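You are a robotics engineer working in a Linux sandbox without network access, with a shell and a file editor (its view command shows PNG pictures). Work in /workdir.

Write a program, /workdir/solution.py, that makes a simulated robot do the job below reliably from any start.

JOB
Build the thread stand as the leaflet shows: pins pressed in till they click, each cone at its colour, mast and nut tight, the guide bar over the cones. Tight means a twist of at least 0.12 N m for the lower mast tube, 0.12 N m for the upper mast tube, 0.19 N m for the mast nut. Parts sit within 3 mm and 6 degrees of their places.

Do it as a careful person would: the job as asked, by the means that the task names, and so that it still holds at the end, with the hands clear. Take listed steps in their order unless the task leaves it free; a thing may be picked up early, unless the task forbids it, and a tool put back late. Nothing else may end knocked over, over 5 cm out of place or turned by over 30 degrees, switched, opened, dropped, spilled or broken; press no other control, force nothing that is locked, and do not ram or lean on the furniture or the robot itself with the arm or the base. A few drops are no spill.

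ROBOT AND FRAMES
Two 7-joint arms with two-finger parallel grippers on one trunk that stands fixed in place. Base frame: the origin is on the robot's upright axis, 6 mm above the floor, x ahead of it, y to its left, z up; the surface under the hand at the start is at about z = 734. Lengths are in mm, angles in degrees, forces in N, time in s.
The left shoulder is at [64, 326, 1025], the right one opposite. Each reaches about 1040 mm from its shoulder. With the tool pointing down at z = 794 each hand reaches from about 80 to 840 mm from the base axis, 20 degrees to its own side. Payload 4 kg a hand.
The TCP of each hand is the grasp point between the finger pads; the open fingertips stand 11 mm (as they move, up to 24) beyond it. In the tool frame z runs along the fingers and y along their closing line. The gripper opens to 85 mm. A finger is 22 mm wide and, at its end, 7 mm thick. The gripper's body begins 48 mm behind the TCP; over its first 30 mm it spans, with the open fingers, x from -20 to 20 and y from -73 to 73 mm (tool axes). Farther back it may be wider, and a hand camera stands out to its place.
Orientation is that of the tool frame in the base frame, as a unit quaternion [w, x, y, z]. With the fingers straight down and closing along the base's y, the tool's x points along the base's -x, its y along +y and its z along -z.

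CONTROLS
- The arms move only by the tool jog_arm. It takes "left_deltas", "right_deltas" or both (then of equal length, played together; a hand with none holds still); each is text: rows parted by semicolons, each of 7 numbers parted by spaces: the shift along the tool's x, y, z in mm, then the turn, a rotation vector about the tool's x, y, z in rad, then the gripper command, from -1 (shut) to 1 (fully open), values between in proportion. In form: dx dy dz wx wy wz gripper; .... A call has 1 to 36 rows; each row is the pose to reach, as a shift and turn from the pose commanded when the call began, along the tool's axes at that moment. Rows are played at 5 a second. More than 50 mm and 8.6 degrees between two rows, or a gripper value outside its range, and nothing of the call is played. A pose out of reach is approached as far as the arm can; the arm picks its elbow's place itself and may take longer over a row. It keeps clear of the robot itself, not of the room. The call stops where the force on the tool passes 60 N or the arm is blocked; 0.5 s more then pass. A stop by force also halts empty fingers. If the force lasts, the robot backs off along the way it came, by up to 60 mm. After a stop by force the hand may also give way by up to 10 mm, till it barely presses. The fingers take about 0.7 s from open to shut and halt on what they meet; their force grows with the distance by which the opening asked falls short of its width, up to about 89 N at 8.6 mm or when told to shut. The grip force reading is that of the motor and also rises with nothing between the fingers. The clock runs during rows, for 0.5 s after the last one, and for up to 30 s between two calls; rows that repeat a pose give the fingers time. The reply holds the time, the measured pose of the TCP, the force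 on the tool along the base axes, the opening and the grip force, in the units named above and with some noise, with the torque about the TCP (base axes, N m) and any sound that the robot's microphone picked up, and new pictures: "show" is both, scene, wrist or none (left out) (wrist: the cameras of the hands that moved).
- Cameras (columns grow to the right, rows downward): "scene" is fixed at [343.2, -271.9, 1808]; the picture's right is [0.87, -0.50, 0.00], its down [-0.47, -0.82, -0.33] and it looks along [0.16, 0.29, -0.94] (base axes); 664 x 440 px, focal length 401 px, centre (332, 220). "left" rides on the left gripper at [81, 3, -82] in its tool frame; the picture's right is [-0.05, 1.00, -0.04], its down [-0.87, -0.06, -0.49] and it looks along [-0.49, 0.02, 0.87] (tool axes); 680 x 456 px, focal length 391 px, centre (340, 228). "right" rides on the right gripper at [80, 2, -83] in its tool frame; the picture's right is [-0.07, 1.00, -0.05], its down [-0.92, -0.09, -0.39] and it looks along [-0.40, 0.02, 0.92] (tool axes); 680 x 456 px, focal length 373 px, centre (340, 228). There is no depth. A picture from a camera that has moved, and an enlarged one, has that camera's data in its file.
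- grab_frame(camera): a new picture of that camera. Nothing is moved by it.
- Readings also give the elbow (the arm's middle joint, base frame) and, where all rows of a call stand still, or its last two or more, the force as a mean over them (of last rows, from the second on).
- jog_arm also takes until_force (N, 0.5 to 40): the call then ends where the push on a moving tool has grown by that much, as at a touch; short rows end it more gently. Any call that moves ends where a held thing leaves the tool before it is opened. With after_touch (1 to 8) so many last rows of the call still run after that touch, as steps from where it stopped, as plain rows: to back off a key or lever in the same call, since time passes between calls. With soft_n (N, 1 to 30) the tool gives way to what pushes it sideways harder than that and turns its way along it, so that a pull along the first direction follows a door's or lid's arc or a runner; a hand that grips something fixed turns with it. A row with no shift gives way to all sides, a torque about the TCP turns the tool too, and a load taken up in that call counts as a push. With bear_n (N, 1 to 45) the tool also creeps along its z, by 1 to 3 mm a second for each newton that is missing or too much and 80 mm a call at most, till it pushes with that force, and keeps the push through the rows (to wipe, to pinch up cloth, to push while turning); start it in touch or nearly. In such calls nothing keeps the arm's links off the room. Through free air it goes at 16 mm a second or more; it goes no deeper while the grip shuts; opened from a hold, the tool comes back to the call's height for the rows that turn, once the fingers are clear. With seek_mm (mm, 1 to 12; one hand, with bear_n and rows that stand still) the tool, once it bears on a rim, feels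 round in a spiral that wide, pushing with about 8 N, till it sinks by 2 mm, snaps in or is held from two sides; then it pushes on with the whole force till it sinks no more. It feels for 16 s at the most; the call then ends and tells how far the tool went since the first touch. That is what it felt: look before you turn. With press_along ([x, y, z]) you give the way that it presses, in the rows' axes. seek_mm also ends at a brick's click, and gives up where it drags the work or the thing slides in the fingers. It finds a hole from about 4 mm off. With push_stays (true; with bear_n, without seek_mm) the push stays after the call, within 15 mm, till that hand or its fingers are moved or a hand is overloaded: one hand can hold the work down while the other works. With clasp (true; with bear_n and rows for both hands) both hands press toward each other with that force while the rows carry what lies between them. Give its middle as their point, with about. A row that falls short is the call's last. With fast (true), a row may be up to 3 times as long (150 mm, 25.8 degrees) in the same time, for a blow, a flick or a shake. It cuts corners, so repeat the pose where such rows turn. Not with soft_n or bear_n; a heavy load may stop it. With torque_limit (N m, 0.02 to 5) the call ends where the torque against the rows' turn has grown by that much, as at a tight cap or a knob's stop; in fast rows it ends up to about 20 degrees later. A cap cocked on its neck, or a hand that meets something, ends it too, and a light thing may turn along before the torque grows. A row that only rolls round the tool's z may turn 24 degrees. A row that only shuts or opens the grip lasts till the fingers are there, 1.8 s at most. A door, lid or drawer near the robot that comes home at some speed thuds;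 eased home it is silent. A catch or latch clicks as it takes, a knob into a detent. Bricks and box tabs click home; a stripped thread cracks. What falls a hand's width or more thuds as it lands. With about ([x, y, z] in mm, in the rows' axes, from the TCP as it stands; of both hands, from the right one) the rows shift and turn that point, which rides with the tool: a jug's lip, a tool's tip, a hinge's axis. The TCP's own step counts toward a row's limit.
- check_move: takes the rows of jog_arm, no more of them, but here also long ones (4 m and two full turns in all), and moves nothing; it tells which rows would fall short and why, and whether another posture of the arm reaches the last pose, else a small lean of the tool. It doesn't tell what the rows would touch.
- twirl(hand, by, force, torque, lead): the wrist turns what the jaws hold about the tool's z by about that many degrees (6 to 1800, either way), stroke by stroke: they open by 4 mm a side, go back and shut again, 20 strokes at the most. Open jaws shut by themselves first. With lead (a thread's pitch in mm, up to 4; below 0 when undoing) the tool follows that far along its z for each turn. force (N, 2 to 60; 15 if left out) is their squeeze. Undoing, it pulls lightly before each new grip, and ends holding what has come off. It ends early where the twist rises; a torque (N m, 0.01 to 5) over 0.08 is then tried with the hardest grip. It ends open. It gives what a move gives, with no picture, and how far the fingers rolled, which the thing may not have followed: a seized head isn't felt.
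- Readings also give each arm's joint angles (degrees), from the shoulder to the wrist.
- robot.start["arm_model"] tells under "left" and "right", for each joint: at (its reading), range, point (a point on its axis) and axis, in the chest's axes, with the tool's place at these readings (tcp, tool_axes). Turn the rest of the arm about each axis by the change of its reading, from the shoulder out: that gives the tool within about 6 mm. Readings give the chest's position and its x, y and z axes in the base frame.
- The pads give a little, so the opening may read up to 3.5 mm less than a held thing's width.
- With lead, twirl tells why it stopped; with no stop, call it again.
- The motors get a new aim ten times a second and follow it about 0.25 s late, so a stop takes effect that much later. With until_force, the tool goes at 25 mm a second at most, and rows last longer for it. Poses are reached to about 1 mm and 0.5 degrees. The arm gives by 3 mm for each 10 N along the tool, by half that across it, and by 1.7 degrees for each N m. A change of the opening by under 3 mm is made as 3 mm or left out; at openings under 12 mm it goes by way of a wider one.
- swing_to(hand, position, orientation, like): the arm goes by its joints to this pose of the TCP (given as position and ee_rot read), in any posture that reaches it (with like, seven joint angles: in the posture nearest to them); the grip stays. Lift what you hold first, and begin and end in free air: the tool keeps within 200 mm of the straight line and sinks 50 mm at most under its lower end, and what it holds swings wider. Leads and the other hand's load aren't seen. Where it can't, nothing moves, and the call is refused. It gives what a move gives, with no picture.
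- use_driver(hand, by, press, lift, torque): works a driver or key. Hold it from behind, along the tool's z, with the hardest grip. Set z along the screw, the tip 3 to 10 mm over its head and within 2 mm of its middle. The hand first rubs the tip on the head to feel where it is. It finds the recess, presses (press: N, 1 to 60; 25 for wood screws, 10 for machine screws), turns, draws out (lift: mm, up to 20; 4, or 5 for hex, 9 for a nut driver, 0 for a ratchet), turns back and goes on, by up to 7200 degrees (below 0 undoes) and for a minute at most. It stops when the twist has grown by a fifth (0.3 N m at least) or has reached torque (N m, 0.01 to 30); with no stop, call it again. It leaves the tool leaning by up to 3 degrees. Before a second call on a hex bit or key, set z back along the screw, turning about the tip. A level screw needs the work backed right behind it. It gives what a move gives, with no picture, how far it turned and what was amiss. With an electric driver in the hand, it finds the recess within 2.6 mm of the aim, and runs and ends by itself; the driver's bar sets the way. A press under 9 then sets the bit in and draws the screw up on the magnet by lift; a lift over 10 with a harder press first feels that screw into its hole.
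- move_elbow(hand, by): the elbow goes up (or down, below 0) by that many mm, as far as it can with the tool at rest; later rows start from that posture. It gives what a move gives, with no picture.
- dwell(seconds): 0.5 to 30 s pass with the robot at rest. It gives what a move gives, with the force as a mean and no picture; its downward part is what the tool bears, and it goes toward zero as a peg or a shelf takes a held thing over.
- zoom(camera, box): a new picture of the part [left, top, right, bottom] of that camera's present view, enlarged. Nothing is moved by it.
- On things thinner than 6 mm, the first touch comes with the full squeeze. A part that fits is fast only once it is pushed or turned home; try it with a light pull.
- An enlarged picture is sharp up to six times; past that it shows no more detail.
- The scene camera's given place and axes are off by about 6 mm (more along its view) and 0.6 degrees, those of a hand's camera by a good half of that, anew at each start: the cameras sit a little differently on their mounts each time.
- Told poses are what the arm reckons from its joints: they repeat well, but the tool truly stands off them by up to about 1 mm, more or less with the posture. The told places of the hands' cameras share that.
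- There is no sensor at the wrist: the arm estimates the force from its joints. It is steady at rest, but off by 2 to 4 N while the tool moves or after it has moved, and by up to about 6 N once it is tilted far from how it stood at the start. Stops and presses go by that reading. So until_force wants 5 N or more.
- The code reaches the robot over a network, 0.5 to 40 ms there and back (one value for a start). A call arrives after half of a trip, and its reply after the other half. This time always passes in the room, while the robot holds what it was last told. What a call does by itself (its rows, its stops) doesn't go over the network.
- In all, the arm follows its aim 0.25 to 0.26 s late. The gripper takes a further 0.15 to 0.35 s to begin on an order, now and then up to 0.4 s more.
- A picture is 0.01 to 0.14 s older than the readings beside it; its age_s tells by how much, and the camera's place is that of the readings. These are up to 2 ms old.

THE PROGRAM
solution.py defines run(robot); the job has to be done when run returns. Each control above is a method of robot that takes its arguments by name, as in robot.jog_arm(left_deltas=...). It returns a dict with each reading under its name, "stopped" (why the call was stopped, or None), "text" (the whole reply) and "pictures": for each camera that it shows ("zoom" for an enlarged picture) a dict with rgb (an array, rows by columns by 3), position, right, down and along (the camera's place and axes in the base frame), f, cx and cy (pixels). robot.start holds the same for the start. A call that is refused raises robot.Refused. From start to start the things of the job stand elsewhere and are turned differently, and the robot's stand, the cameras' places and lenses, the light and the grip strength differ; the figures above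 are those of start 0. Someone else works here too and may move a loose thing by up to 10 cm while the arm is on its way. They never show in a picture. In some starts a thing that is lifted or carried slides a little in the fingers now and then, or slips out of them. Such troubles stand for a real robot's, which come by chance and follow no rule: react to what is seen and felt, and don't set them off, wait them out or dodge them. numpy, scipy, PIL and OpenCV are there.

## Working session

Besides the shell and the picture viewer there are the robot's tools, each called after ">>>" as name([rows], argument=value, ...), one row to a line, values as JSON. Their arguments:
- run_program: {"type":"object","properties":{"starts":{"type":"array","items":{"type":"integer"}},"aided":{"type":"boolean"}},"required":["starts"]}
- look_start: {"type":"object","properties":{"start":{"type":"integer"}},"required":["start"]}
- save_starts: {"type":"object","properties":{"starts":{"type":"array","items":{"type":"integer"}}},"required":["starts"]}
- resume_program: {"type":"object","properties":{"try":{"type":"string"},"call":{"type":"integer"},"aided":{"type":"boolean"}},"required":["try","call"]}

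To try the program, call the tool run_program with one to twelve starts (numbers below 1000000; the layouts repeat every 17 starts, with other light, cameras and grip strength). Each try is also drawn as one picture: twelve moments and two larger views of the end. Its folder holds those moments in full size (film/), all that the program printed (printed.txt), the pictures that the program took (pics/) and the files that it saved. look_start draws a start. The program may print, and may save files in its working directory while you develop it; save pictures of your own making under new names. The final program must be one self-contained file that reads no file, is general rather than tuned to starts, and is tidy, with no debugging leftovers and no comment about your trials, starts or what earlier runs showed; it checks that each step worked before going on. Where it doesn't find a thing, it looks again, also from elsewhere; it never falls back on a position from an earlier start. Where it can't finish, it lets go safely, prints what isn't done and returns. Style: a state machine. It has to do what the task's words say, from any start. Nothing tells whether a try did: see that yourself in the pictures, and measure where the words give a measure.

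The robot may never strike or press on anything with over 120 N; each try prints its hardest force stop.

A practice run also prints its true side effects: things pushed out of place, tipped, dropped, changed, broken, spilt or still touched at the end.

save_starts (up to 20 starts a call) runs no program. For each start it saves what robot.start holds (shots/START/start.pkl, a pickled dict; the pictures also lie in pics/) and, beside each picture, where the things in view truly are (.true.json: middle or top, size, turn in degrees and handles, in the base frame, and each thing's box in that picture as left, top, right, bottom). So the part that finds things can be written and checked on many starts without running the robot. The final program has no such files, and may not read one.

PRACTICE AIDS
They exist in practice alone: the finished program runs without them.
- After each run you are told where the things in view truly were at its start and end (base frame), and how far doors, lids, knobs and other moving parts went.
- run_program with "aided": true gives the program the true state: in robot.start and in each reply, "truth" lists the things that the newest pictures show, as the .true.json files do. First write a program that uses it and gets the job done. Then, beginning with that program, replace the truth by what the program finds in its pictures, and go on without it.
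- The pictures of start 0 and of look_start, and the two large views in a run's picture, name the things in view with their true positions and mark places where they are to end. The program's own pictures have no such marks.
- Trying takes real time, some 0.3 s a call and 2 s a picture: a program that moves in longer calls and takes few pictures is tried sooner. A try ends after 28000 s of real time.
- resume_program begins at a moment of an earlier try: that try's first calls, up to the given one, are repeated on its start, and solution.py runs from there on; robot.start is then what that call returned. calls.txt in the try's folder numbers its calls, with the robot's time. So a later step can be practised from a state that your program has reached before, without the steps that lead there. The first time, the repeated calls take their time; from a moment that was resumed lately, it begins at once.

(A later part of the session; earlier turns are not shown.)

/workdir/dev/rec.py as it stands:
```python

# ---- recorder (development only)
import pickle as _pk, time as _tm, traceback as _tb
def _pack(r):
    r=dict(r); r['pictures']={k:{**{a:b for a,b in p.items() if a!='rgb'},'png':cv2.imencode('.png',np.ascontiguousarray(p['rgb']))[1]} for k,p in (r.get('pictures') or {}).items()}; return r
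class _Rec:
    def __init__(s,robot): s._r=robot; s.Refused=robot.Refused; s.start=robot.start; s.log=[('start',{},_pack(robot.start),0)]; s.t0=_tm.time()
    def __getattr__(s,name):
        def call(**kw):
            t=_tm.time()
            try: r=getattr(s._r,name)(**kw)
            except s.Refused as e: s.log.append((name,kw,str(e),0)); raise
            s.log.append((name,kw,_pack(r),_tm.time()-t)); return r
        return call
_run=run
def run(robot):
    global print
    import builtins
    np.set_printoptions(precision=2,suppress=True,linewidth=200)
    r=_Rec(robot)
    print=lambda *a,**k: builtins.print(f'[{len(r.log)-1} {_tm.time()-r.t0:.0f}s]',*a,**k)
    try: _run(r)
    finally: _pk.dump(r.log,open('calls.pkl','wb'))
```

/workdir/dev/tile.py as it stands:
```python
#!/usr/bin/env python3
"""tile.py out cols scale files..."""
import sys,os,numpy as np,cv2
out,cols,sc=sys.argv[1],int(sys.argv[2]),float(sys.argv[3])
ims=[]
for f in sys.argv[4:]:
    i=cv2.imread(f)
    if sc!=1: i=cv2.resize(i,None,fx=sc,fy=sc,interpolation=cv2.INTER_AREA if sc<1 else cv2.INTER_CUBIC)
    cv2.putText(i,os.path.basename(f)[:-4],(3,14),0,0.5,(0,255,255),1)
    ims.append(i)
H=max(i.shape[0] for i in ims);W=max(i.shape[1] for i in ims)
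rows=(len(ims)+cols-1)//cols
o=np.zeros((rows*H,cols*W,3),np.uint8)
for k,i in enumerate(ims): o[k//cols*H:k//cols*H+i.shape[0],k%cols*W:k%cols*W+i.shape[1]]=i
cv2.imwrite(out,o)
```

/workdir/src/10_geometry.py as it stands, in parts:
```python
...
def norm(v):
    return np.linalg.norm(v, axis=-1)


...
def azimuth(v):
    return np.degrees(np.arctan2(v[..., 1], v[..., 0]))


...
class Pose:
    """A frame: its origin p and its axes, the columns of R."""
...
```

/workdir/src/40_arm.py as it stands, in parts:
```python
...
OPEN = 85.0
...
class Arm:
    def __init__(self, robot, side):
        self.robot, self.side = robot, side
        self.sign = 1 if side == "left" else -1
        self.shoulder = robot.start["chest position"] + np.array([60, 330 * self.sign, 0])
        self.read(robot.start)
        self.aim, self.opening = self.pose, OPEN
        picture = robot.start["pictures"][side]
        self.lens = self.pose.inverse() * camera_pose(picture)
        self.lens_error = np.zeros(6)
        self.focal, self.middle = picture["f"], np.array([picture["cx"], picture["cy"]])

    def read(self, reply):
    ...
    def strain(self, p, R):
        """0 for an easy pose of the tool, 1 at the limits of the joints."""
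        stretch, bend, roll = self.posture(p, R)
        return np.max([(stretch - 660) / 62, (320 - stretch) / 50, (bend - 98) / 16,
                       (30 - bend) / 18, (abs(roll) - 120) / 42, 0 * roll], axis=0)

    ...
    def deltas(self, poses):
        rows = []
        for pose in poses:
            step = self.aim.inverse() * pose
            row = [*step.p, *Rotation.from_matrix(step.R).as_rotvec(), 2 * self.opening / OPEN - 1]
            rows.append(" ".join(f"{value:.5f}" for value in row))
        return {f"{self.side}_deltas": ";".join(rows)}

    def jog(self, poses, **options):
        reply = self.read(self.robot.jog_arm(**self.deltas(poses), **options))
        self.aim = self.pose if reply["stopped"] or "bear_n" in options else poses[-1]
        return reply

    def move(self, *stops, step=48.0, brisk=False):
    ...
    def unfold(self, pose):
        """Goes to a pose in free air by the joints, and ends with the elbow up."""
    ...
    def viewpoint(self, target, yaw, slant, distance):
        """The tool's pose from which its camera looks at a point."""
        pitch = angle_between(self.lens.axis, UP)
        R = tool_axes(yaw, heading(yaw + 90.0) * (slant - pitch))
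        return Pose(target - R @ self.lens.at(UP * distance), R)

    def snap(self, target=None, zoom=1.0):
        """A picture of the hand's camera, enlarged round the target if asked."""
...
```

>>> run_program(starts=[2,18], aided=true)

```text
start 2: the program ran to its end; ended at 87 s after 52 calls; force stops 0; side effects: none; picture: runs/015_start2/film.png
truly, at the start (base frame, mm): thread stand base middle [634.0, -195.0, 752.0], turned 69.0 degrees; cone holder middle [623.0, 221.0, 763.0], turned -108.0 degrees; red thread cone middle [450.0, -564.0, 790.0], turned 93.0 degrees; cone holder middle [625.0, 139.0, 763.0], turned 70.0 degrees; yellow thread cone middle [469.0, -484.0, 790.0], turned -5.0 degrees; cone holder middle [639.0, 63.0, 763.0], turned 103.0 degrees; green thread cone middle [608.0, -713.0, 760.0], turned 164.0 degrees; cone holder middle [626.0, 2.0, 763.0], turned -77.0 degrees; blue thread cone middle [678.0, -495.0, 790.0], turned 57.0 degrees; thread guide bar middle [782.0, 113.0, 755.0], turned -101.0 degrees; spool pin middle [691.0, 179.0, 788.0], turned 3.0 degrees; spool pin middle [693.0, 140.0, 788.0], turned 166.0 degrees; spool pin middle [696.0, 101.0, 788.0], turned 7.0 degrees; spool pin middle [691.0, 35.0, 786.0], turned -147.0 degrees; lower mast tube middle [631.0, -432.0, 801.0], turned -13.0 degrees; upper mast tube middle [572.0, -406.0, 809.0], turned 145.0 degrees
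truly, at the end (base frame, mm): thread stand base middle [634.0, -195.0, 752.0], turned 69.0 degrees; cone holder middle [623.0, 221.0, 763.0], turned -108.0 degrees; red thread cone middle [450.0, -564.0, 790.0], turned 93.0 degrees; cone holder middle [625.0, 139.0, 763.0], turned 70.0 degrees; yellow thread cone middle [469.0, -484.0, 790.0], turned -5.0 degrees; cone holder middle [639.0, 63.0, 763.0], turned 103.0 degrees; green thread cone middle [608.0, -713.0, 760.0], turned 164.0 degrees; cone holder middle [626.0, 2.0, 763.0], turned -77.0 degrees; blue thread cone middle [678.0, -495.0, 790.0], turned 57.0 degrees; thread guide bar middle [782.0, 113.0, 755.0], turned -101.0 degrees; spool pin middle [691.0, 179.0, 788.0], turned 3.0 degrees; spool pin middle [693.0, 140.0, 788.0], turned 166.0 degrees; spool pin middle [696.0, 101.0, 788.0], turned 7.0 degrees; spool pin middle [691.0, 35.0, 786.0], turned -147.0 degrees; lower mast tube middle [631.0, -432.0, 801.0], turned -13.0 degrees; upper mast tube middle [572.0, -406.0, 809.0], turned 145.0 degrees
5.  72. -61.  26.  46.  79.  33.] [713.  74. -48.]
[24 56s] base left 55.5 [ 609.1 -145.7  896. ] [ 1.26  0.15 -2.19] [-0.02  0.06 -0.43] [  49.   65.   48.   34.  -51.   85. -125.] [705.  78. 137.]
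[26 58s] dwell left 56.5 [ 609.1 -145.6  895.8] [ 1.26  0.25 -2.39] [-0.1   0.13 -0.42] [  49.   65.   48.   34.  -51.   85. -125.] [705.  78. 137.]
[27 58s] 0.3704965114593506 {'stopped': None, 'text': 'every row is in reach', 'every row is in reach': '', 'pictures': {}}
[28 58s] 0.48692870140075684 {'stopped': None, 'text': 'left hand would fall short: row 3, 4, 5, 6, 7 (row 3: joint 4 at its end (1 is at the shoulder); short by 179.0 mm and 12.0 degrees; no clear posture reaches the last pose from here)', 'left hand would fall short': 'row 3, 4, 5, 6, 7 (row 3: joint 4 at its end (1 is at the shoulder); short by 179.0 mm and 12.0 degrees; no clear posture reaches the last pose from here)', 'pictures': {}}
[30 63s] view right 61.9 [ 492.9 -627.8  994.8] [0.04 0.1  0.03] [-0.02  0.28  0.1 ] [ -29.   33.    7.   70.   -1.   78. -122.] [ 604.   78. -124.]
[32 66s] view right 64.1 [ 522.3 -391.1  993.3] [-0.25  0.34 -1.47] [-0.15  0.26  0.05] [  -7.   25.   -3.   84.    4.   73. -125.] [ 552.   73. -124.]
[34 68s] view right 66.2 [ 558.3 -137.7  992.5] [-0.84  0.65 -2.27] [-0.05  0.28 -0.2 ] [  17.   35.  -11.   68.    9.   80. -129.] [ 612.   79. -124.]
[36 72s] view right 69.3 [611.8  -5.8 991.3] [-0.56  0.67 -3.47] [-0.23 -0.45 -0.13] [ 18.  52. -40.  43.  31.  89. -15.] [682.  85.  -2.]
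[38 75s] view right 71.6 [ 630.5 -298.7  992.3] [-0.08  0.24 -2.47] [-0.03 -0.14 -0.01] [-15.  41. -37.  65.  24.  78. -18.] [620.  75.  -2.]
[40 78s] view right 74.0 [ 631.8 -596.6  993.5] [ 0.16  0.21 -1.27] [-0.36 -0.31 -0.11] [-35.  49. -29.  46.  23.  86. -12.] [674.  84.  -2.]
[42 81s] view right 77.0 [ 518.8 -510.   993.6] [ 0.18  0.48 -1.17] [ 0.14 -0.11 -0.29] [-56.  44. -67.  76.  37.  85.  96.] [575.  75. 127.]
[44 83s] view right 79.1 [ 489.7 -275.2  993.3] [-0.58  0.44 -1.47] [0.23 0.06 0.22] [-36.  40. -74.  89.  36.  81.  91.] [524.  71. 127.]
[46 86s] view right 81.2 [476.4 -50.2 992.3] [-0.72  0.27 -2.47] [ 0.18  0.12 -0.32] [ -1.  47. -71.  75.  41.  87.  94.] [583.  76. 127.]
[48 88s] base right 83.1 [ 615.6 -168.2  900. ] [-0.59 -0.46 -2.1 ] [-0.09 -0.31  0.02] [ -9.  54. -54.  69.  40.  75.  59.] [607.  67.  87.]
[51 93s] base right 87.5 [ 640.7 -226.8  900.2] [-0.71 -0.1  -1.9 ] [-0.01  0.35  0.07] [ 40.  60.  71.  66. -51.  86. -80.] [ 625.   71. -113.]

start 18: the program ran to its end; ended at 89 s after 52 calls; force stops 0; side effects: none; picture: runs/015_start18/film.png
truly, at the start (base frame, mm): thread stand base middle [598.0, -135.0, 744.0], turned 152.0 degrees; cone holder middle [551.0, 313.0, 746.0], turned 12.0 degrees; red thread cone middle [463.0, -417.0, 781.0], turned -178.0 degrees; cone holder middle [615.0, 228.0, 755.0], turned -105.0 degrees; yellow thread cone middle [560.0, -464.0, 781.0], turned -56.0 degrees; cone holder middle [564.0, 199.0, 755.0], turned -29.0 degrees; green thread cone middle [515.0, -523.0, 781.0], turned 177.0 degrees; cone holder middle [501.0, 125.0, 752.0], turned -39.0 degrees; blue thread cone middle [559.0, -626.0, 773.0], turned -60.0 degrees; thread guide bar middle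 [716.0, 109.0, 747.0], turned -134.0 degrees; spool pin middle [695.0, 221.0, 779.0], turned 158.0 degrees; spool pin middle [676.0, 189.0, 779.0], turned -31.0 degrees; spool pin middle [657.0, 156.0, 779.0], turned -31.0 degrees; spool pin middle [638.0, 124.0, 779.0], turned -31.0 degrees; lower mast tube middle [587.0, -379.0, 791.0], turned -50.0 degrees; upper mast tube middle [521.0, -325.0, 799.0], turned -139.0 degrees
truly, at the end (base frame, mm): thread stand base middle [598.0, -135.0, 744.0], turned 152.0 degrees; cone holder middle [551.0, 313.0, 746.0], turned 12.0 degrees; red thread cone middle [463.0, -417.0, 781.0], turned -178.0 degrees; cone holder middle [615.0, 228.0, 755.0], turned -105.0 degrees; yellow thread cone middle [560.0, -464.0, 781.0], turned -56.0 degrees; cone holder middle [564.0, 199.0, 755.0], turned -29.0 degrees; green thread cone middle [515.0, -523.0, 781.0], turned 177.0 degrees; cone holder middle [501.0, 125.0, 752.0], turned -39.0 degrees; blue thread cone middle [559.0, -626.0, 773.0], turned -60.0 degrees; thread guide bar middle [716.0, 109.0, 747.0], turned -134.0 degrees; spool pin middle [695.0, 221.0, 779.0], turned 158.0 degrees; spool pin middle [676.0, 189.0, 779.0], turned -31.0 degrees; spool pin middle [657.0, 156.0, 779.0], turned -31.0 degrees; spool pin middle [638.0, 124.0, 779.0], turned -31.0 degrees; lower mast tube middle [587.0, -379.0, 791.0], turned -50.0 degrees; upper mast tube middle [521.0, -325.0, 799.0], turned -139.0 degrees
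  67. -55.  35.  41.  84.  47.] [699.  79. -64.]
[24 56s] base left 56.4 [ 595.5 -106.1  898.8] [ 1.58  0.02 -0.11] [-0.14 -0.08 -0.1 ] [  50.   67.   53.   28.  -47.   95. -147.] [715.  90. 159.]
[26 58s] dwell left 57.5 [ 595.4 -106.1  898.7] [ 1.48  0.02 -0.21] [-0.14 -0.08 -0.1 ] [  50.   67.   53.   28.  -47.   95. -147.] [715.  90. 159.]
[27 58s] 0.10163593292236328 {'stopped': None, 'text': 'every row is in reach', 'every row is in reach': '', 'pictures': {}}
[28 59s] 0.4549884796142578 {'stopped': None, 'text': 'left hand would fall short: row 2, 3, 4, 5, 6, 7 (row 2: joint 4 at its end (1 is at the shoulder); short by 12.0 mm and 1.0 degrees; no clear posture reaches the last pose from here)', 'left hand would fall short': 'row 2, 3, 4, 5, 6, 7 (row 2: joint 4 at its end (1 is at the shoulder); short by 12.0 mm and 1.0 degrees; no clear posture reaches the last pose from here)', 'pictures': {}}
[30 63s] view right 62.9 [ 487.3 -624.1  989.2] [ 0.93  0.38 -0.03] [0.41 0.14 0.24] [ -27.   33.    9.   72.   -0.   78. -122.] [ 599.   78. -126.]
[32 66s] view right 65.0 [ 516.5 -391.7  988.2] [ 1.29 -0.24 -1.03] [0.29 0.27 0.29] [  -6.   25.   -2.   85.    6.   73. -127.] [ 547.   73. -126.]
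[34 68s] view right 67.2 [ 555.1 -142.   986.6] [ 2.46 -0.25 -2.63] [-0.03  0.41  0.54] [  18.   36.  -10.   69.   10.   80. -130.] [ 608.   79. -126.]
[36 72s] view right 70.4 [622.7 -10.  986.7] [ 3.55 -0.74 -2.53] [-0.12 -0.15  0.21] [ 14.  53. -48.  46.  38.  87. -18.] [674.  81.  -1.]
[38 75s] view right 72.8 [ 636.9 -305.3  987.8] [ 1.59 -0.76 -1.43] [-0.18 -0.17  0.22] [-19.  43. -46.  67.  32.  77. -22.] [612.  72.  -1.]
[40 77s] view right 75.2 [ 633.7 -604.9  988.8] [ 0.51 -0.91 -0.43] [-0.16  0.13  0.29] [-40.  49. -39.  50.  30.  83. -16.] [666.  80.  -1.]
[42 81s] view right 78.2 [ 524.3 -504.8  988.6] [ 1.19 -0.12 -0.63] [-0.25 -0.34  0.35] [-57.  50. -75.  76.  43.  88.  91.] [579.  76. 128.]
[44 84s] view right 80.5 [ 493.5 -267.9  987.4] [ 1.96  0.51 -1.83] [ 0.3  -0.07  0.39] [-36.  46. -80.  88.  41.  85.  86.] [528.  71. 128.]
[46 86s] view right 82.7 [477.7 -42.6 985.9] [ 2.8   0.88 -3.33] [ 0.2  -0.35  0.42] [ -1.  52. -77.  73.  46.  91.  90.] [588.  77. 128.]
[48 88s] base right 84.7 [ 583.4 -104.2  886.1] [ 2.51 -0.89 -2.44] [ 0.03 -0.16  0.42] [ -6.  57. -61.  73.  45.  74.  48.] [588.  63.  82.]
[51 93s] base right 89.2 [ 606.2 -171.6  885.8] [ 2.96 -0.97 -2.74] [-0.02  0.32  0.31] [ 50.  63.  78.  71. -55.  87. -82.] [ 604.   68. -121.]
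```

```bash
cd /workdir; ls -l --time-style=full-iso runs/015*/calls.pkl runs/015*/solution.py; head -16 runs/015_start2/printed.txt | cut -c1-200; cat > dev/ct.py <<'EOF'
#!/usr/bin/env python3
"""ct.py run out cols scale [from to]: tile pictures of a run"""
import sys,glob,os
run,out,cols,sc=sys.argv[1:5]; a,b=(int(sys.argv[5]),int(sys.argv[6])) if len(sys.argv)>5 else (1,99999)
d=glob.glob(f'/workdir/runs/{run}')[0]
f=sorted((int(os.path.basename(p).split('_')[0]),p) for p in glob.glob(d+'/pics/*.png'))
os.execvp('python3',['python3','/workdir/dev/tile.py',out,cols,sc]+[p for n,p in f if a<=n<=b])
EOF
python3 dev/ct.py 015_start18 v/a.png 5 0.58
```

```text
-rw-r--r-- 1 agent agent 10443312 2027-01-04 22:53:15.637001469 +0000 runs/015_start18/calls.pkl
-rw-r--r-- 1 agent agent    11087 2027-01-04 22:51:41.172997484 +0000 runs/015_start18/solution.py
-rw-r--r-- 1 agent agent 11216564 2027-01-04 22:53:36.525002350 +0000 runs/015_start2/calls.pkl
-rw-r--r-- 1 agent agent    11087 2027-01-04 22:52:02.831899189 +0000 runs/015_start2/solution.py
[1 12s] [-0.26  0.    0.43]
[1 12s] unfold right 14.0 [ 492.6 -627.9  995.2] [0. 0. 0.] [0. 0. 0.] [ -29.   33.    7.   71.   -1.   78. -121.] [ 604.   78. -124.]
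[2 25s] [0.01 0.14 0.24]
[2 25s] unfold left 28.2 [480.5 536.3 998.1] [0. 0. 0.] [0. 0. 0.] [ -31.   24.   -7.   85.    2.   70. -126.] [545.  70. 124.]
[3 26s] view left 29.6 [480.6 536.2 998.2] [0.11 0.04 0.34] [-0.31  0.29 -0.2 ] [ -31.   24.   -7.   85.    3.   71. -127.] [545.  71. 124.]
[5 29s] view left 31.5 [495.5 336.5 996.8] [ 0.7  -0.28 -1.06] [ 0.04  0.16 -0.28] [ -13.   21.  -16.   91.    6.   69. -130.] [517.  68. 124.]
[7 31s] view left 33.6 [520.4 127.2 996.8] [ 1.39 -0.01 -1.06] [ 0.21  0.1  -0.07] [   9.   31.  -24.   77.   12.   74. -135.] [575.  73. 125.]
[9 35s] view left 36.8 [630.8  44.1 995.8] [ 1.18 -0.26 -2.06] [ 0.25 -0.32 -0.02] [ 15.  57. -47.  34.  38.  99. -11.] [700.  94.  -2.]
[11 37s] view left 39.1 [630.  306.5 996.7] [ 0.46  0.46 -1.16] [-0.03 -0.23 -0.29] [-18.  46. -48.  58.  33.  88. -18.] [639.  82.  -2.]
[13 40s] view left 41.5 [615.4 566.8 996.7] [ 0.13  0.11 -1.16] [ 0.3  -0.42 -0.12] [-38.  50. -42.  48.  31.  92. -13.] [669.  87.  -2.]
[15 43s] view left 44.3 [552.3 443.4 996.6] [ 0.27 -0.42 -1.26] [-0.15  0.18 -0.06] [-47.  49. -76.  76.  47.  89.  86.] [ 577.   74. -122.]
[17 46s] view left 46.4 [520.1 222.3 997. ] [ 0.72 -0.29 -0.86] [-0.16 -0.24 -0.29] [-26.  47. -79.  83.  46.  87.  82.] [ 549.   71. -121.]
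[19 49s] view left 48.5 [496.4  12.8 996. ] [ 1.34 -0.09 -1.86] [-0.5   0.13 -0.07] [  6.  53. -76.  67.  51.  94.  89.] [ 607.   77. -122.]
[21 52s] base left 51.2 [ 647.8 -165.1  902.5] [ 1.56  0.08 -2.58] [-0.26 -0.25 -0.17] [ 25.  72. -61.  26.  46.  79.  33.] [713.  74. -48.]
[24 56s] base left 55.5 [ 609.1 -145.7  896. ] [ 1.26  0.15 -2.19] [-0.02  0.06 -0.43] [  49.   65.   48.   34.  -51.   85. -125.] [705.  78. 137.]
[26 58s] dwell left 56.5 [ 609.1 -145.6  895.8] [ 1.26  0.25 -2.39] [-0.1   0.13 -0.42] [  49.   65.   48.   34.  -51.   85. -125.] [705.  78. 137.]
```

View /workdir/v/a.png

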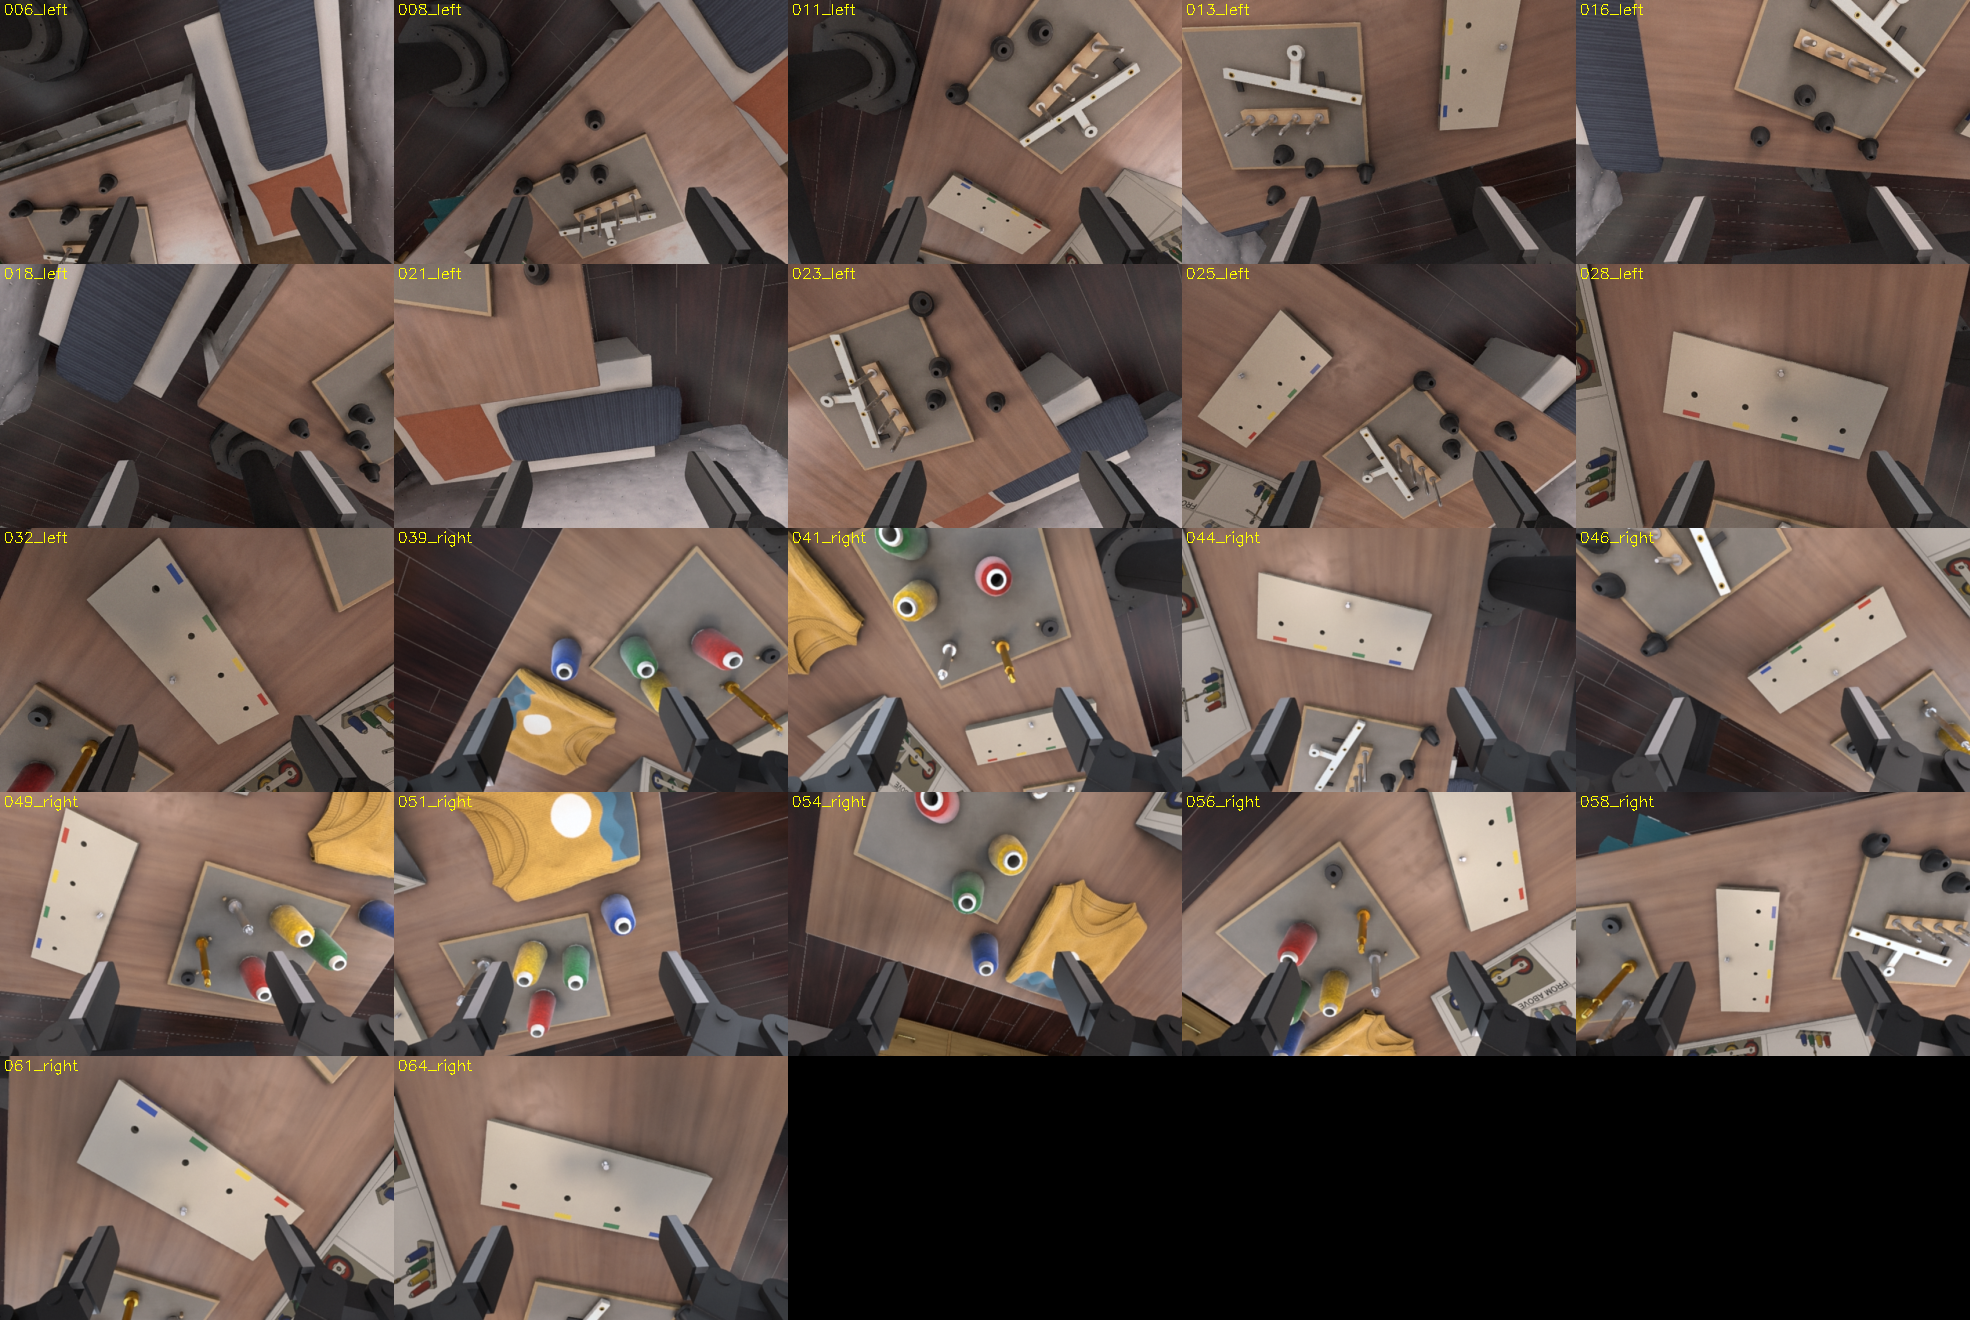

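```bash
cd /workdir && python3 - <<'EOF'
import re
s=open('src/40_arm.py').read()
s=s.replace("self.aim, self.opening = self.pose, OPEN","self.opening = OPEN")
s=s.replace('''        reply = self.read(self.robot.jog_arm(**self.deltas(poses), **options))
        self.aim = self.pose if reply["stopped"] or "bear_n" in options else poses[-1]
        return reply
''','''        return self.read(self.robot.jog_arm(**self.deltas(poses), **options))
''').replace("        self.aim = self.pose\n","").replace("self.aim","self.pose")
open('src/40_arm.py','w').write(s)
EOF
cat > dev/s1.py <<'EOF'
def camera_pose(p): return Pose(p['position'],Rotation.from_matrix(np.stack([p['right'],p['down'],p['along']],1)).as_matrix())
class View:
    def __init__(s,a,p): pass
def tour(a):
    for yaw in(145,122): yield a.viewpoint(np.array([830,0,830.]),yaw*a.sign,55,560)
    ys=(500,280,60) if a.sign>0 else (-580,-320,-60)
    for k,spin in enumerate((130,0,-130)):
        for y in ys[::(-1)**k]:
            T=np.array([570,y,745.]); az=azimuth(T-a.shoulder)
            c=[a.viewpoint(T,az+spin*a.sign+d,sl,370) for sl in(25,18,32,10) for d in(0,15,-15,30,-30)]
            yield next((p for p in c if a.strain(p.p,p.R)<.9),None) or min(c,key=lambda p:a.strain(p.p,p.R))
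def run(robot):
    A=[Arm(robot,s) for s in('left','right')]
    for a in A[::-1]:
        p=next(tour(a))
        if robot.start[a.side+'_joint angles'][1]<0: a.unfold(p)
        else: a.move(p,brisk=True)
    for a in A:
        P=list(tour(a))
        for p in P:
            a.move(p,brisk=True); a.snap()
            if norm(a.pose.p-p.p)>3: print('off',a.pose.p-p.p)
        b=[x for l in robot.log if not isinstance(l[2],str) and l[2].get('truth') for x in (l[2]['truth']['things'] if isinstance(l[2]['truth'],dict) else l[2]['truth']) if 'base' in x['name']][-1]
        T=np.array(b['centre'],float)
        for yaw in(-100*a.sign,100*a.sign):
            c=[a.viewpoint(T,yaw+d,sl,280) for sl in(25,15,35,5,45) for d in(0,20,-20,40,-40) if abs(yaw+d)>=80]; c=[p for p in c if a.strain(p.p,p.R)<.95 and p.p[2]>T[2]+145]
            if c: a.move(c[0],brisk=True); a.snap()
        if a.sign>0: a.move(P[1],brisk=True)
EOF
cat src/10_geometry.py src/40_arm.py dev/s1.py dev/rec.py > solution.py
```

```text
(no output)
```

>>> run_program(starts=[17,20,21,22,23,24,25,26], aided=true)

```text
start 17: the program ran to its end; ended at 75 s after 59 calls; force stops 0; side effects: none; picture: runs/016_start17/film.png
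truly, at the start (base frame, mm): thread stand base middle [641.0, 28.0, 747.0], turned 56.0 degrees; cone holder middle [540.0, 480.0, 757.0], turned 175.0 degrees; red thread cone middle [660.0, -273.0, 783.0], turned 80.0 degrees; cone holder middle [575.0, 411.0, 757.0], turned 167.0 degrees; yellow thread cone middle [524.0, -274.0, 783.0], turned -59.0 degrees; cone holder middle [537.0, 362.0, 757.0], turned -157.0 degrees; green thread cone middle [678.0, -394.0, 783.0], turned -44.0 degrees; cone holder middle [504.0, 239.0, 757.0], turned 77.0 degrees; blue thread cone middle [574.0, -456.0, 775.0], turned 177.0 degrees; thread guide bar middle [705.0, 352.0, 749.0], turned 39.0 degrees; spool pin middle [626.0, 401.0, 781.0], turned -10.0 degrees; spool pin middle [595.0, 360.0, 779.0], turned 69.0 degrees; spool pin middle [614.0, 327.0, 781.0], turned -10.0 degrees; spool pin middle [584.0, 309.0, 779.0], turned 170.0 degrees; lower mast tube middle [675.0, -195.0, 793.0], turned 79.0 degrees; upper mast tube middle [627.0, -208.0, 801.0], turned -178.0 degrees
truly, at the end (base frame, mm): thread stand base middle [641.0, 28.0, 747.0], turned 56.0 degrees; cone holder middle [540.0, 480.0, 757.0], turned 175.0 degrees; red thread cone middle [660.0, -273.0, 783.0], turned 80.0 degrees; cone holder middle [575.0, 411.0, 757.0], turned 167.0 degrees; yellow thread cone middle [524.0, -274.0, 783.0], turned -59.0 degrees; cone holder middle [537.0, 362.0, 757.0], turned -157.0 degrees; green thread cone middle [678.0, -394.0, 783.0], turned -44.0 degrees; blue thread cone middle [574.0, -456.0, 775.0], turned 177.0 degrees; thread guide bar middle [705.0, 352.0, 749.0], turned 39.0 degrees; spool pin middle [626.0, 401.0, 781.0], turned -10.0 degrees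; spool pin middle [614.0, 327.0, 781.0], turned -10.0 degrees; spool pin middle [584.0, 309.0, 779.0], turned 170.0 degrees; lower mast tube middle [675.0, -195.0, 793.0], turned 79.0 degrees; upper mast tube middle [627.0, -208.0, 801.0], turned -178.0 degrees; mast nut middle [538.0, -166.0, 749.0], turned -117.0 degrees; thread stand leaflet middle [914.0, 77.0, 866.0], turned -93.0 degrees

start 20: the program ran to its end; ended at 84 s after 57 calls; force stops 0; side effects: none; picture: runs/016_start20/film.png
truly, at the start (base frame, mm): thread stand base middle [714.0, 194.0, 763.0], turned 106.0 degrees; cone holder middle [541.0, 606.0, 774.0], turned -119.0 degrees; red thread cone middle [749.0, -239.0, 802.0], turned 50.0 degrees; cone holder middle [502.0, 523.0, 774.0], turned -68.0 degrees; yellow thread cone middle [566.0, -225.0, 793.0], turned 116.0 degrees; cone holder middle [531.0, 427.0, 774.0], turned 158.0 degrees; green thread cone middle [760.0, -87.0, 802.0], turned 142.0 degrees; cone holder middle [481.0, 359.0, 774.0], turned 123.0 degrees; blue thread cone middle [656.0, -281.0, 802.0], turned -70.0 degrees; thread guide bar middle [621.0, 519.0, 766.0], turned 86.0 degrees; spool pin middle [558.0, 553.0, 799.0], turned 1.0 degrees; spool pin middle [563.0, 514.0, 799.0], turned 8.0 degrees; spool pin middle [569.0, 475.0, 799.0], turned -176.0 degrees; spool pin middle [575.0, 436.0, 799.0], turned 8.0 degrees; lower mast tube middle [683.0, -31.0, 813.0], turned 51.0 degrees; upper mast tube middle [761.0, -32.0, 821.0], turned -75.0 degrees
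truly, at the end (base frame, mm): thread stand base middle [714.0, 194.0, 763.0], turned 106.0 degrees; cone holder middle [541.0, 606.0, 774.0], turned -119.0 degrees; red thread cone middle [749.0, -239.0, 802.0], turned 50.0 degrees; cone holder middle [502.0, 523.0, 774.0], turned -68.0 degrees; yellow thread cone middle [566.0, -225.0, 793.0], turned 116.0 degrees; cone holder middle [531.0, 427.0, 774.0], turned 158.0 degrees; green thread cone middle [760.0, -87.0, 802.0], turned 142.0 degrees; cone holder middle [481.0, 359.0, 774.0], turned 123.0 degrees; blue thread cone middle [656.0, -281.0, 802.0], turned -70.0 degrees; thread guide bar middle [621.0, 519.0, 766.0], turned 86.0 degrees; spool pin middle [558.0, 553.0, 799.0], turned 1.0 degrees; spool pin middle [563.0, 514.0, 799.0], turned 8.0 degrees; spool pin middle [569.0, 475.0, 799.0], turned -176.0 degrees; spool pin middle [575.0, 436.0, 799.0], turned 8.0 degrees; lower mast tube middle [683.0, -31.0, 813.0], turned 51.0 degrees; upper mast tube middle [761.0, -32.0, 821.0], turned -75.0 degrees

start 21: the program ran to its end; ended at 80 s after 61 calls; force stops 0; side effects: none; picture: runs/016_start21/film.png
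truly, at the start (base frame, mm): thread stand base middle [513.0, -94.0, 753.0], turned 158.0 degrees; cone holder middle [454.0, 382.0, 763.0], turned -98.0 degrees; red thread cone middle [565.0, -333.0, 790.0], turned -71.0 degrees; cone holder middle [425.0, 297.0, 763.0], turned -20.0 degrees; yellow thread cone middle [353.0, -301.0, 781.0], turned 33.0 degrees; cone holder middle [446.0, 247.0, 763.0], turned -51.0 degrees; green thread cone middle [564.0, -442.0, 790.0], turned -5.0 degrees; cone holder middle [438.0, 134.0, 763.0], turned 94.0 degrees; blue thread cone middle [470.0, -524.0, 781.0], turned -19.0 degrees; thread guide bar middle [600.0, 274.0, 755.0], turned 114.0 degrees; spool pin middle [514.0, 331.0, 787.0], turned -43.0 degrees; spool pin middle [520.0, 294.0, 787.0], turned 39.0 degrees; spool pin middle [499.0, 271.0, 785.0], turned 81.0 degrees; spool pin middle [506.0, 203.0, 785.0], turned 38.0 degrees; lower mast tube middle [543.0, -245.0, 800.0], turned 13.0 degrees; upper mast tube middle [606.0, -276.0, 808.0], turned 146.0 degrees
truly, at the end (base frame, mm): thread stand base middle [513.0, -94.0, 753.0], turned 158.0 degrees; cone holder middle [454.0, 382.0, 763.0], turned -98.0 degrees; red thread cone middle [565.0, -333.0, 790.0], turned -71.0 degrees; cone holder middle [425.0, 297.0, 763.0], turned -20.0 degrees; yellow thread cone middle [353.0, -301.0, 781.0], turned 33.0 degrees; cone holder middle [446.0, 247.0, 763.0], turned -51.0 degrees; green thread cone middle [564.0, -442.0, 790.0], turned -5.0 degrees; cone holder middle [438.0, 134.0, 763.0], turned 94.0 degrees; thread guide bar middle [600.0, 274.0, 755.0], turned 114.0 degrees; spool pin middle [520.0, 294.0, 787.0], turned 39.0 degrees; spool pin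 middle [499.0, 271.0, 785.0], turned 81.0 degrees; spool pin middle [506.0, 203.0, 785.0], turned 38.0 degrees; lower mast tube middle [543.0, -245.0, 800.0], turned 13.0 degrees; upper mast tube middle [606.0, -276.0, 808.0], turned 146.0 degrees; mast nut middle [436.0, -247.0, 755.0], turned 83.0 degrees; thread cone board middle [525.0, -332.0, 748.0], turned -92.0 degrees

start 22: the program ran to its end; ended at 80 s after 61 calls; force stops 0; side effects: none; picture: runs/016_start22/film.png
truly, at the start (base frame, mm): thread stand base middle [498.0, 18.0, 745.0], turned -10.0 degrees; cone holder middle [400.0, 408.0, 756.0], turned -59.0 degrees; red thread cone middle [566.0, -402.0, 783.0], turned -78.0 degrees; cone holder middle [441.0, 331.0, 756.0], turned -103.0 degrees; yellow thread cone middle [481.0, -332.0, 783.0], turned 127.0 degrees; cone holder middle [422.0, 280.0, 756.0], turned 59.0 degrees; green thread cone middle [666.0, -519.0, 762.0], turned -67.0 degrees; cone holder middle [419.0, 195.0, 756.0], turned 131.0 degrees; blue thread cone middle [454.0, -525.0, 774.0], turned 16.0 degrees; thread guide bar middle [585.0, 257.0, 747.0], turned 101.0 degrees; spool pin middle [499.0, 368.0, 781.0], turned -5.0 degrees; spool pin middle [495.0, 329.0, 781.0], turned 155.0 degrees; spool pin middle [491.0, 290.0, 781.0], turned 99.0 degrees; spool pin middle [488.0, 252.0, 781.0], turned -95.0 degrees; lower mast tube middle [498.0, -273.0, 794.0], turned 41.0 degrees; upper mast tube middle [603.0, -290.0, 802.0], turned 18.0 degrees
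truly, at the end (base frame, mm): thread stand base middle [498.0, 18.0, 745.0], turned -10.0 degrees; cone holder middle [400.0, 408.0, 756.0], turned -59.0 degrees; red thread cone middle [566.0, -402.0, 783.0], turned -78.0 degrees; cone holder middle [441.0, 331.0, 756.0], turned -103.0 degrees; yellow thread cone middle [481.0, -332.0, 783.0], turned 127.0 degrees; cone holder middle [422.0, 280.0, 756.0], turned 59.0 degrees; green thread cone middle [666.0, -519.0, 762.0], turned -67.0 degrees; cone holder middle [419.0, 195.0, 756.0], turned 131.0 degrees; blue thread cone middle [454.0, -525.0, 774.0], turned 16.0 degrees; thread guide bar middle [585.0, 257.0, 747.0], turned 101.0 degrees; spool pin middle [499.0, 368.0, 781.0], turned -5.0 degrees; spool pin middle [495.0, 329.0, 781.0], turned 155.0 degrees; spool pin middle [491.0, 290.0, 781.0], turned 99.0 degrees; spool pin middle [488.0, 252.0, 781.0], turned -95.0 degrees; lower mast tube middle [498.0, -273.0, 794.0], turned 41.0 degrees; upper mast tube middle [603.0, -290.0, 802.0], turned 18.0 degrees

start 23: the program ran to its end; ended at 80 s after 61 calls; force stops 0; side effects: none; picture: runs/016_start23/film.png
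truly, at the start (base frame, mm): thread stand base middle [547.0, -64.0, 752.0], turned 58.0 degrees; cone holder middle [471.0, 369.0, 763.0], turned -122.0 degrees; red thread cone middle [514.0, -375.0, 791.0], turned -60.0 degrees; cone holder middle [473.0, 275.0, 763.0], turned -52.0 degrees; yellow thread cone middle [546.0, -487.0, 791.0], turned -113.0 degrees; cone holder middle [457.0, 218.0, 763.0], turned -89.0 degrees; green thread cone middle [369.0, -388.0, 791.0], turned -26.0 degrees; cone holder middle [525.0, 153.0, 763.0], turned -132.0 degrees; blue thread cone middle [474.0, -477.0, 791.0], turned -43.0 degrees; thread guide bar middle [644.0, 248.0, 755.0], turned 31.0 degrees; spool pin middle [523.0, 315.0, 786.0], turned 117.0 degrees; spool pin middle [545.0, 279.0, 788.0], turned 134.0 degrees; spool pin middle [546.0, 239.0, 788.0], turned -69.0 degrees; spool pin middle [547.0, 199.0, 788.0], turned 112.0 degrees; lower mast tube middle [567.0, -284.0, 802.0], turned -152.0 degrees; upper mast tube middle [504.0, -293.0, 810.0], turned 12.0 degrees
truly, at the end (base frame, mm): thread stand base middle [547.0, -64.0, 752.0], turned 58.0 degrees; cone holder middle [471.0, 369.0, 763.0], turned -122.0 degrees; red thread cone middle [514.0, -375.0, 791.0], turned -60.0 degrees; cone holder middle [473.0, 275.0, 763.0], turned -52.0 degrees; yellow thread cone middle [546.0, -487.0, 791.0], turned -113.0 degrees; cone holder middle [457.0, 218.0, 763.0], turned -89.0 degrees; green thread cone middle [369.0, -388.0, 791.0], turned -26.0 degrees; cone holder middle [525.0, 153.0, 763.0], turned -132.0 degrees; blue thread cone middle [474.0, -477.0, 791.0], turned -43.0 degrees; thread guide bar middle [644.0, 248.0, 755.0], turned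 31.0 degrees; spool pin middle [523.0, 315.0, 786.0], turned 117.0 degrees; spool pin middle [545.0, 279.0, 788.0], turned 134.0 degrees; spool pin middle [546.0, 239.0, 788.0], turned -69.0 degrees; spool pin middle [547.0, 199.0, 788.0], turned 112.0 degrees; lower mast tube middle [567.0, -284.0, 802.0], turned -152.0 degrees; upper mast tube middle [504.0, -293.0, 810.0], turned 12.0 degrees

start 24: the program ran to its end; ended at 73 s after 59 calls; force stops 0; side effects: none; picture: runs/016_start24/film.png
truly, at the start (base frame, mm): thread stand base middle [636.0, 142.0, 757.0], turned -149.0 degrees; cone holder middle [580.0, 542.0, 767.0], turned -91.0 degrees; red thread cone middle [605.0, -214.0, 793.0], turned 101.0 degrees; cone holder middle [493.0, 459.0, 759.0], turned -76.0 degrees; yellow thread cone middle [723.0, -127.0, 793.0], turned 171.0 degrees; cone holder middle [560.0, 442.0, 767.0], turned -151.0 degrees; green thread cone middle [777.0, -288.0, 793.0], turned 77.0 degrees; cone holder middle [547.0, 371.0, 767.0], turned 117.0 degrees; blue thread cone middle [683.0, -306.0, 793.0], turned 156.0 degrees; thread guide bar middle [698.0, 467.0, 760.0], turned 50.0 degrees; spool pin middle [643.0, 524.0, 791.0], turned -3.0 degrees; spool pin middle [641.0, 487.0, 791.0], turned -149.0 degrees; spool pin middle [639.0, 450.0, 791.0], turned -3.0 degrees; spool pin middle [618.0, 407.0, 789.0], turned -67.0 degrees; lower mast tube middle [774.0, -91.0, 803.0], turned 133.0 degrees; upper mast tube middle [695.0, -89.0, 811.0], turned 152.0 degrees
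truly, at the end (base frame, mm): thread stand base middle [636.0, 142.0, 757.0], turned -149.0 degrees; cone holder middle [580.0, 542.0, 767.0], turned -91.0 degrees; red thread cone middle [605.0, -214.0, 793.0], turned 101.0 degrees; cone holder middle [493.0, 459.0, 759.0], turned -76.0 degrees; yellow thread cone middle [723.0, -127.0, 793.0], turned 171.0 degrees; cone holder middle [560.0, 442.0, 767.0], turned -151.0 degrees; green thread cone middle [777.0, -288.0, 793.0], turned 77.0 degrees; cone holder middle [547.0, 371.0, 767.0], turned 117.0 degrees; blue thread cone middle [683.0, -306.0, 793.0], turned 156.0 degrees; thread guide bar middle [698.0, 467.0, 760.0], turned 50.0 degrees; spool pin middle [639.0, 450.0, 791.0], turned -3.0 degrees; spool pin middle [618.0, 407.0, 789.0], turned -67.0 degrees; lower mast tube middle [774.0, -91.0, 803.0], turned 133.0 degrees; upper mast tube middle [695.0, -89.0, 811.0], turned 152.0 degrees; mast nut middle [610.0, -142.0, 759.0], turned -132.0 degrees; thread cone board middle [702.0, -185.0, 752.0], turned -95.0 degrees

start 25: the program crashed; ended at 9 s after 5 calls; force stops 0; side effects: none; picture: runs/016_start25/film.png
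truly, at the start (base frame, mm): thread stand base middle [546.0, 23.0, 748.0], turned 97.0 degrees; cone holder middle [478.0, 490.0, 750.0], turned 51.0 degrees; red thread cone middle [612.0, -426.0, 786.0], turned -10.0 degrees; cone holder middle [434.0, 354.0, 758.0], turned 128.0 degrees; yellow thread cone middle [468.0, -375.0, 786.0], turned 122.0 degrees; cone holder middle [539.0, 205.0, 758.0], turned 126.0 degrees; green thread cone middle [643.0, -325.0, 786.0], turned -112.0 degrees; cone holder middle [657.0, 179.0, 750.0], turned 94.0 degrees; blue thread cone middle [474.0, -432.0, 786.0], turned -111.0 degrees; thread guide bar middle [591.0, 354.0, 750.0], turned 113.0 degrees; spool pin middle [505.0, 378.0, 783.0], turned -111.0 degrees; spool pin middle [514.0, 340.0, 783.0], turned 13.0 degrees; spool pin middle [523.0, 302.0, 783.0], turned 13.0 degrees; spool pin middle [532.0, 263.0, 783.0], turned -180.0 degrees; lower mast tube middle [603.0, -206.0, 797.0], turned -177.0 degrees; upper mast tube middle [537.0, -207.0, 805.0], turned 15.0 degrees
truly, at the end (base frame, mm): thread stand base middle [546.0, 23.0, 748.0], turned 97.0 degrees; cone holder middle [478.0, 490.0, 750.0], turned 51.0 degrees; red thread cone middle [612.0, -426.0, 786.0], turned -10.0 degrees; cone holder middle [434.0, 354.0, 758.0], turned 128.0 degrees; yellow thread cone middle [468.0, -375.0, 786.0], turned 122.0 degrees; cone holder middle [539.0, 205.0, 758.0], turned 126.0 degrees; green thread cone middle [643.0, -325.0, 786.0], turned -112.0 degrees; cone holder middle [657.0, 179.0, 750.0], turned 94.0 degrees; thread guide bar middle [591.0, 354.0, 750.0], turned 113.0 degrees; spool pin middle [505.0, 378.0, 783.0], turned -111.0 degrees;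 spool pin middle [514.0, 340.0, 783.0], turned 13.0 degrees; spool pin middle [523.0, 302.0, 783.0], turned 13.0 degrees; spool pin middle [532.0, 263.0, 783.0], turned -180.0 degrees; lower mast tube middle [603.0, -206.0, 797.0], turned -177.0 degrees; upper mast tube middle [537.0, -207.0, 805.0], turned 15.0 degrees; mast nut middle [452.0, -202.0, 750.0], turned -25.0 degrees
Traceback (most recent call last):
  File "solution.py", line 260, in run
    try: _run(r)
         ~~~~^^^
  File "solution.py", line 227, in run
    else: a.move(p,brisk=True)
          ~~~~~~^^^^^^^^^^^^^^
  File "solution.py", line 181, in move
    stopped = self.jog(poses[:count], **({"fast": True} if brisk else {}))["stopped"]
              ~~~~~~~~^^^^^^^^^^^^^^^^^^^^^^^^^^^^^^^^^^^^^^^^^^^^^^^^^^^^
  File "solution.py", line 172, in jog
    return self.read(self.robot.jog_arm(**self.deltas(poses), **options))
                     ~~~~~~~~~~~~~~~~~~^^^^^^^^^^^^^^^^^^^^^^^^^^^^^^^^^
  File "solution.py", line 249, in call
    try: r=getattr(s._r,name)(**kw)
           ~~~~~~~~~~~~~~~~~~^^^^^^
Refused: row 1 steps farther than a row can; nothing moved

start 26: the program crashed; ended at 9 s after 5 calls; force stops 0; side effects: none; picture: runs/016_start26/film.png
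truly, at the start (base frame, mm): thread stand base middle [602.0, 93.0, 752.0], turned 122.0 degrees; cone holder middle [399.0, 523.0, 763.0], turned -58.0 degrees; red thread cone middle [681.0, -196.0, 789.0], turned -27.0 degrees; cone holder middle [389.0, 417.0, 763.0], turned 118.0 degrees; yellow thread cone middle [481.0, -256.0, 789.0], turned -94.0 degrees; cone holder middle [378.0, 328.0, 763.0], turned 153.0 degrees; green thread cone middle [712.0, -371.0, 781.0], turned -104.0 degrees; cone holder middle [413.0, 279.0, 763.0], turned -11.0 degrees; blue thread cone middle [619.0, -390.0, 781.0], turned 67.0 degrees; thread guide bar middle [518.0, 434.0, 755.0], turned 74.0 degrees; spool pin middle [410.0, 467.0, 785.0], turned -107.0 degrees; spool pin middle [445.0, 432.0, 787.0], turned 141.0 degrees; spool pin middle [455.0, 395.0, 787.0], turned 49.0 degrees; spool pin middle [466.0, 358.0, 787.0], turned 17.0 degrees; lower mast tube middle [624.0, -112.0, 800.0], turned -42.0 degrees; upper mast tube middle [546.0, -124.0, 808.0], turned 105.0 degrees
truly, at the end (base frame, mm): thread stand base middle [602.0, 93.0, 752.0], turned 122.0 degrees; cone holder middle [399.0, 523.0, 763.0], turned -58.0 degrees; red thread cone middle [681.0, -196.0, 789.0], turned -27.0 degrees; cone holder middle [389.0, 417.0, 763.0], turned 118.0 degrees; cone holder middle [378.0, 328.0, 763.0], turned 153.0 degrees; green thread cone middle [712.0, -371.0, 781.0], turned -104.0 degrees; cone holder middle [413.0, 279.0, 763.0], turned -11.0 degrees; blue thread cone middle [619.0, -390.0, 781.0], turned 67.0 degrees; thread guide bar middle [518.0, 434.0, 755.0], turned 74.0 degrees; spool pin middle [410.0, 467.0, 785.0], turned -107.0 degrees; spool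 pin middle [445.0, 432.0, 787.0], turned 141.0 degrees; spool pin middle [455.0, 395.0, 787.0], turned 49.0 degrees; spool pin middle [466.0, 358.0, 787.0], turned 17.0 degrees; lower mast tube middle [624.0, -112.0, 800.0], turned -42.0 degrees; upper mast tube middle [546.0, -124.0, 808.0], turned 105.0 degrees; mast nut middle [474.0, -150.0, 754.0], turned 176.0 degrees
Traceback (most recent call last):
  File "solution.py", line 260, in run
    try: _run(r)
         ~~~~^^^
  File "solution.py", line 227, in run
    else: a.move(p,brisk=True)
          ~~~~~~^^^^^^^^^^^^^^
  File "solution.py", line 181, in move
    stopped = self.jog(poses[:count], **({"fast": True} if brisk else {}))["stopped"]
              ~~~~~~~~^^^^^^^^^^^^^^^^^^^^^^^^^^^^^^^^^^^^^^^^^^^^^^^^^^^^
  File "solution.py", line 172, in jog
    return self.read(self.robot.jog_arm(**self.deltas(poses), **options))
                     ~~~~~~~~~~~~~~~~~~^^^^^^^^^^^^^^^^^^^^^^^^^^^^^^^^^
  File "solution.py", line 249, in call
    try: r=getattr(s._r,name)(**kw)
           ~~~~~~~~~~~~~~~~~~^^^^^^
Refused: row 1 steps farther than a row can; nothing moved
```

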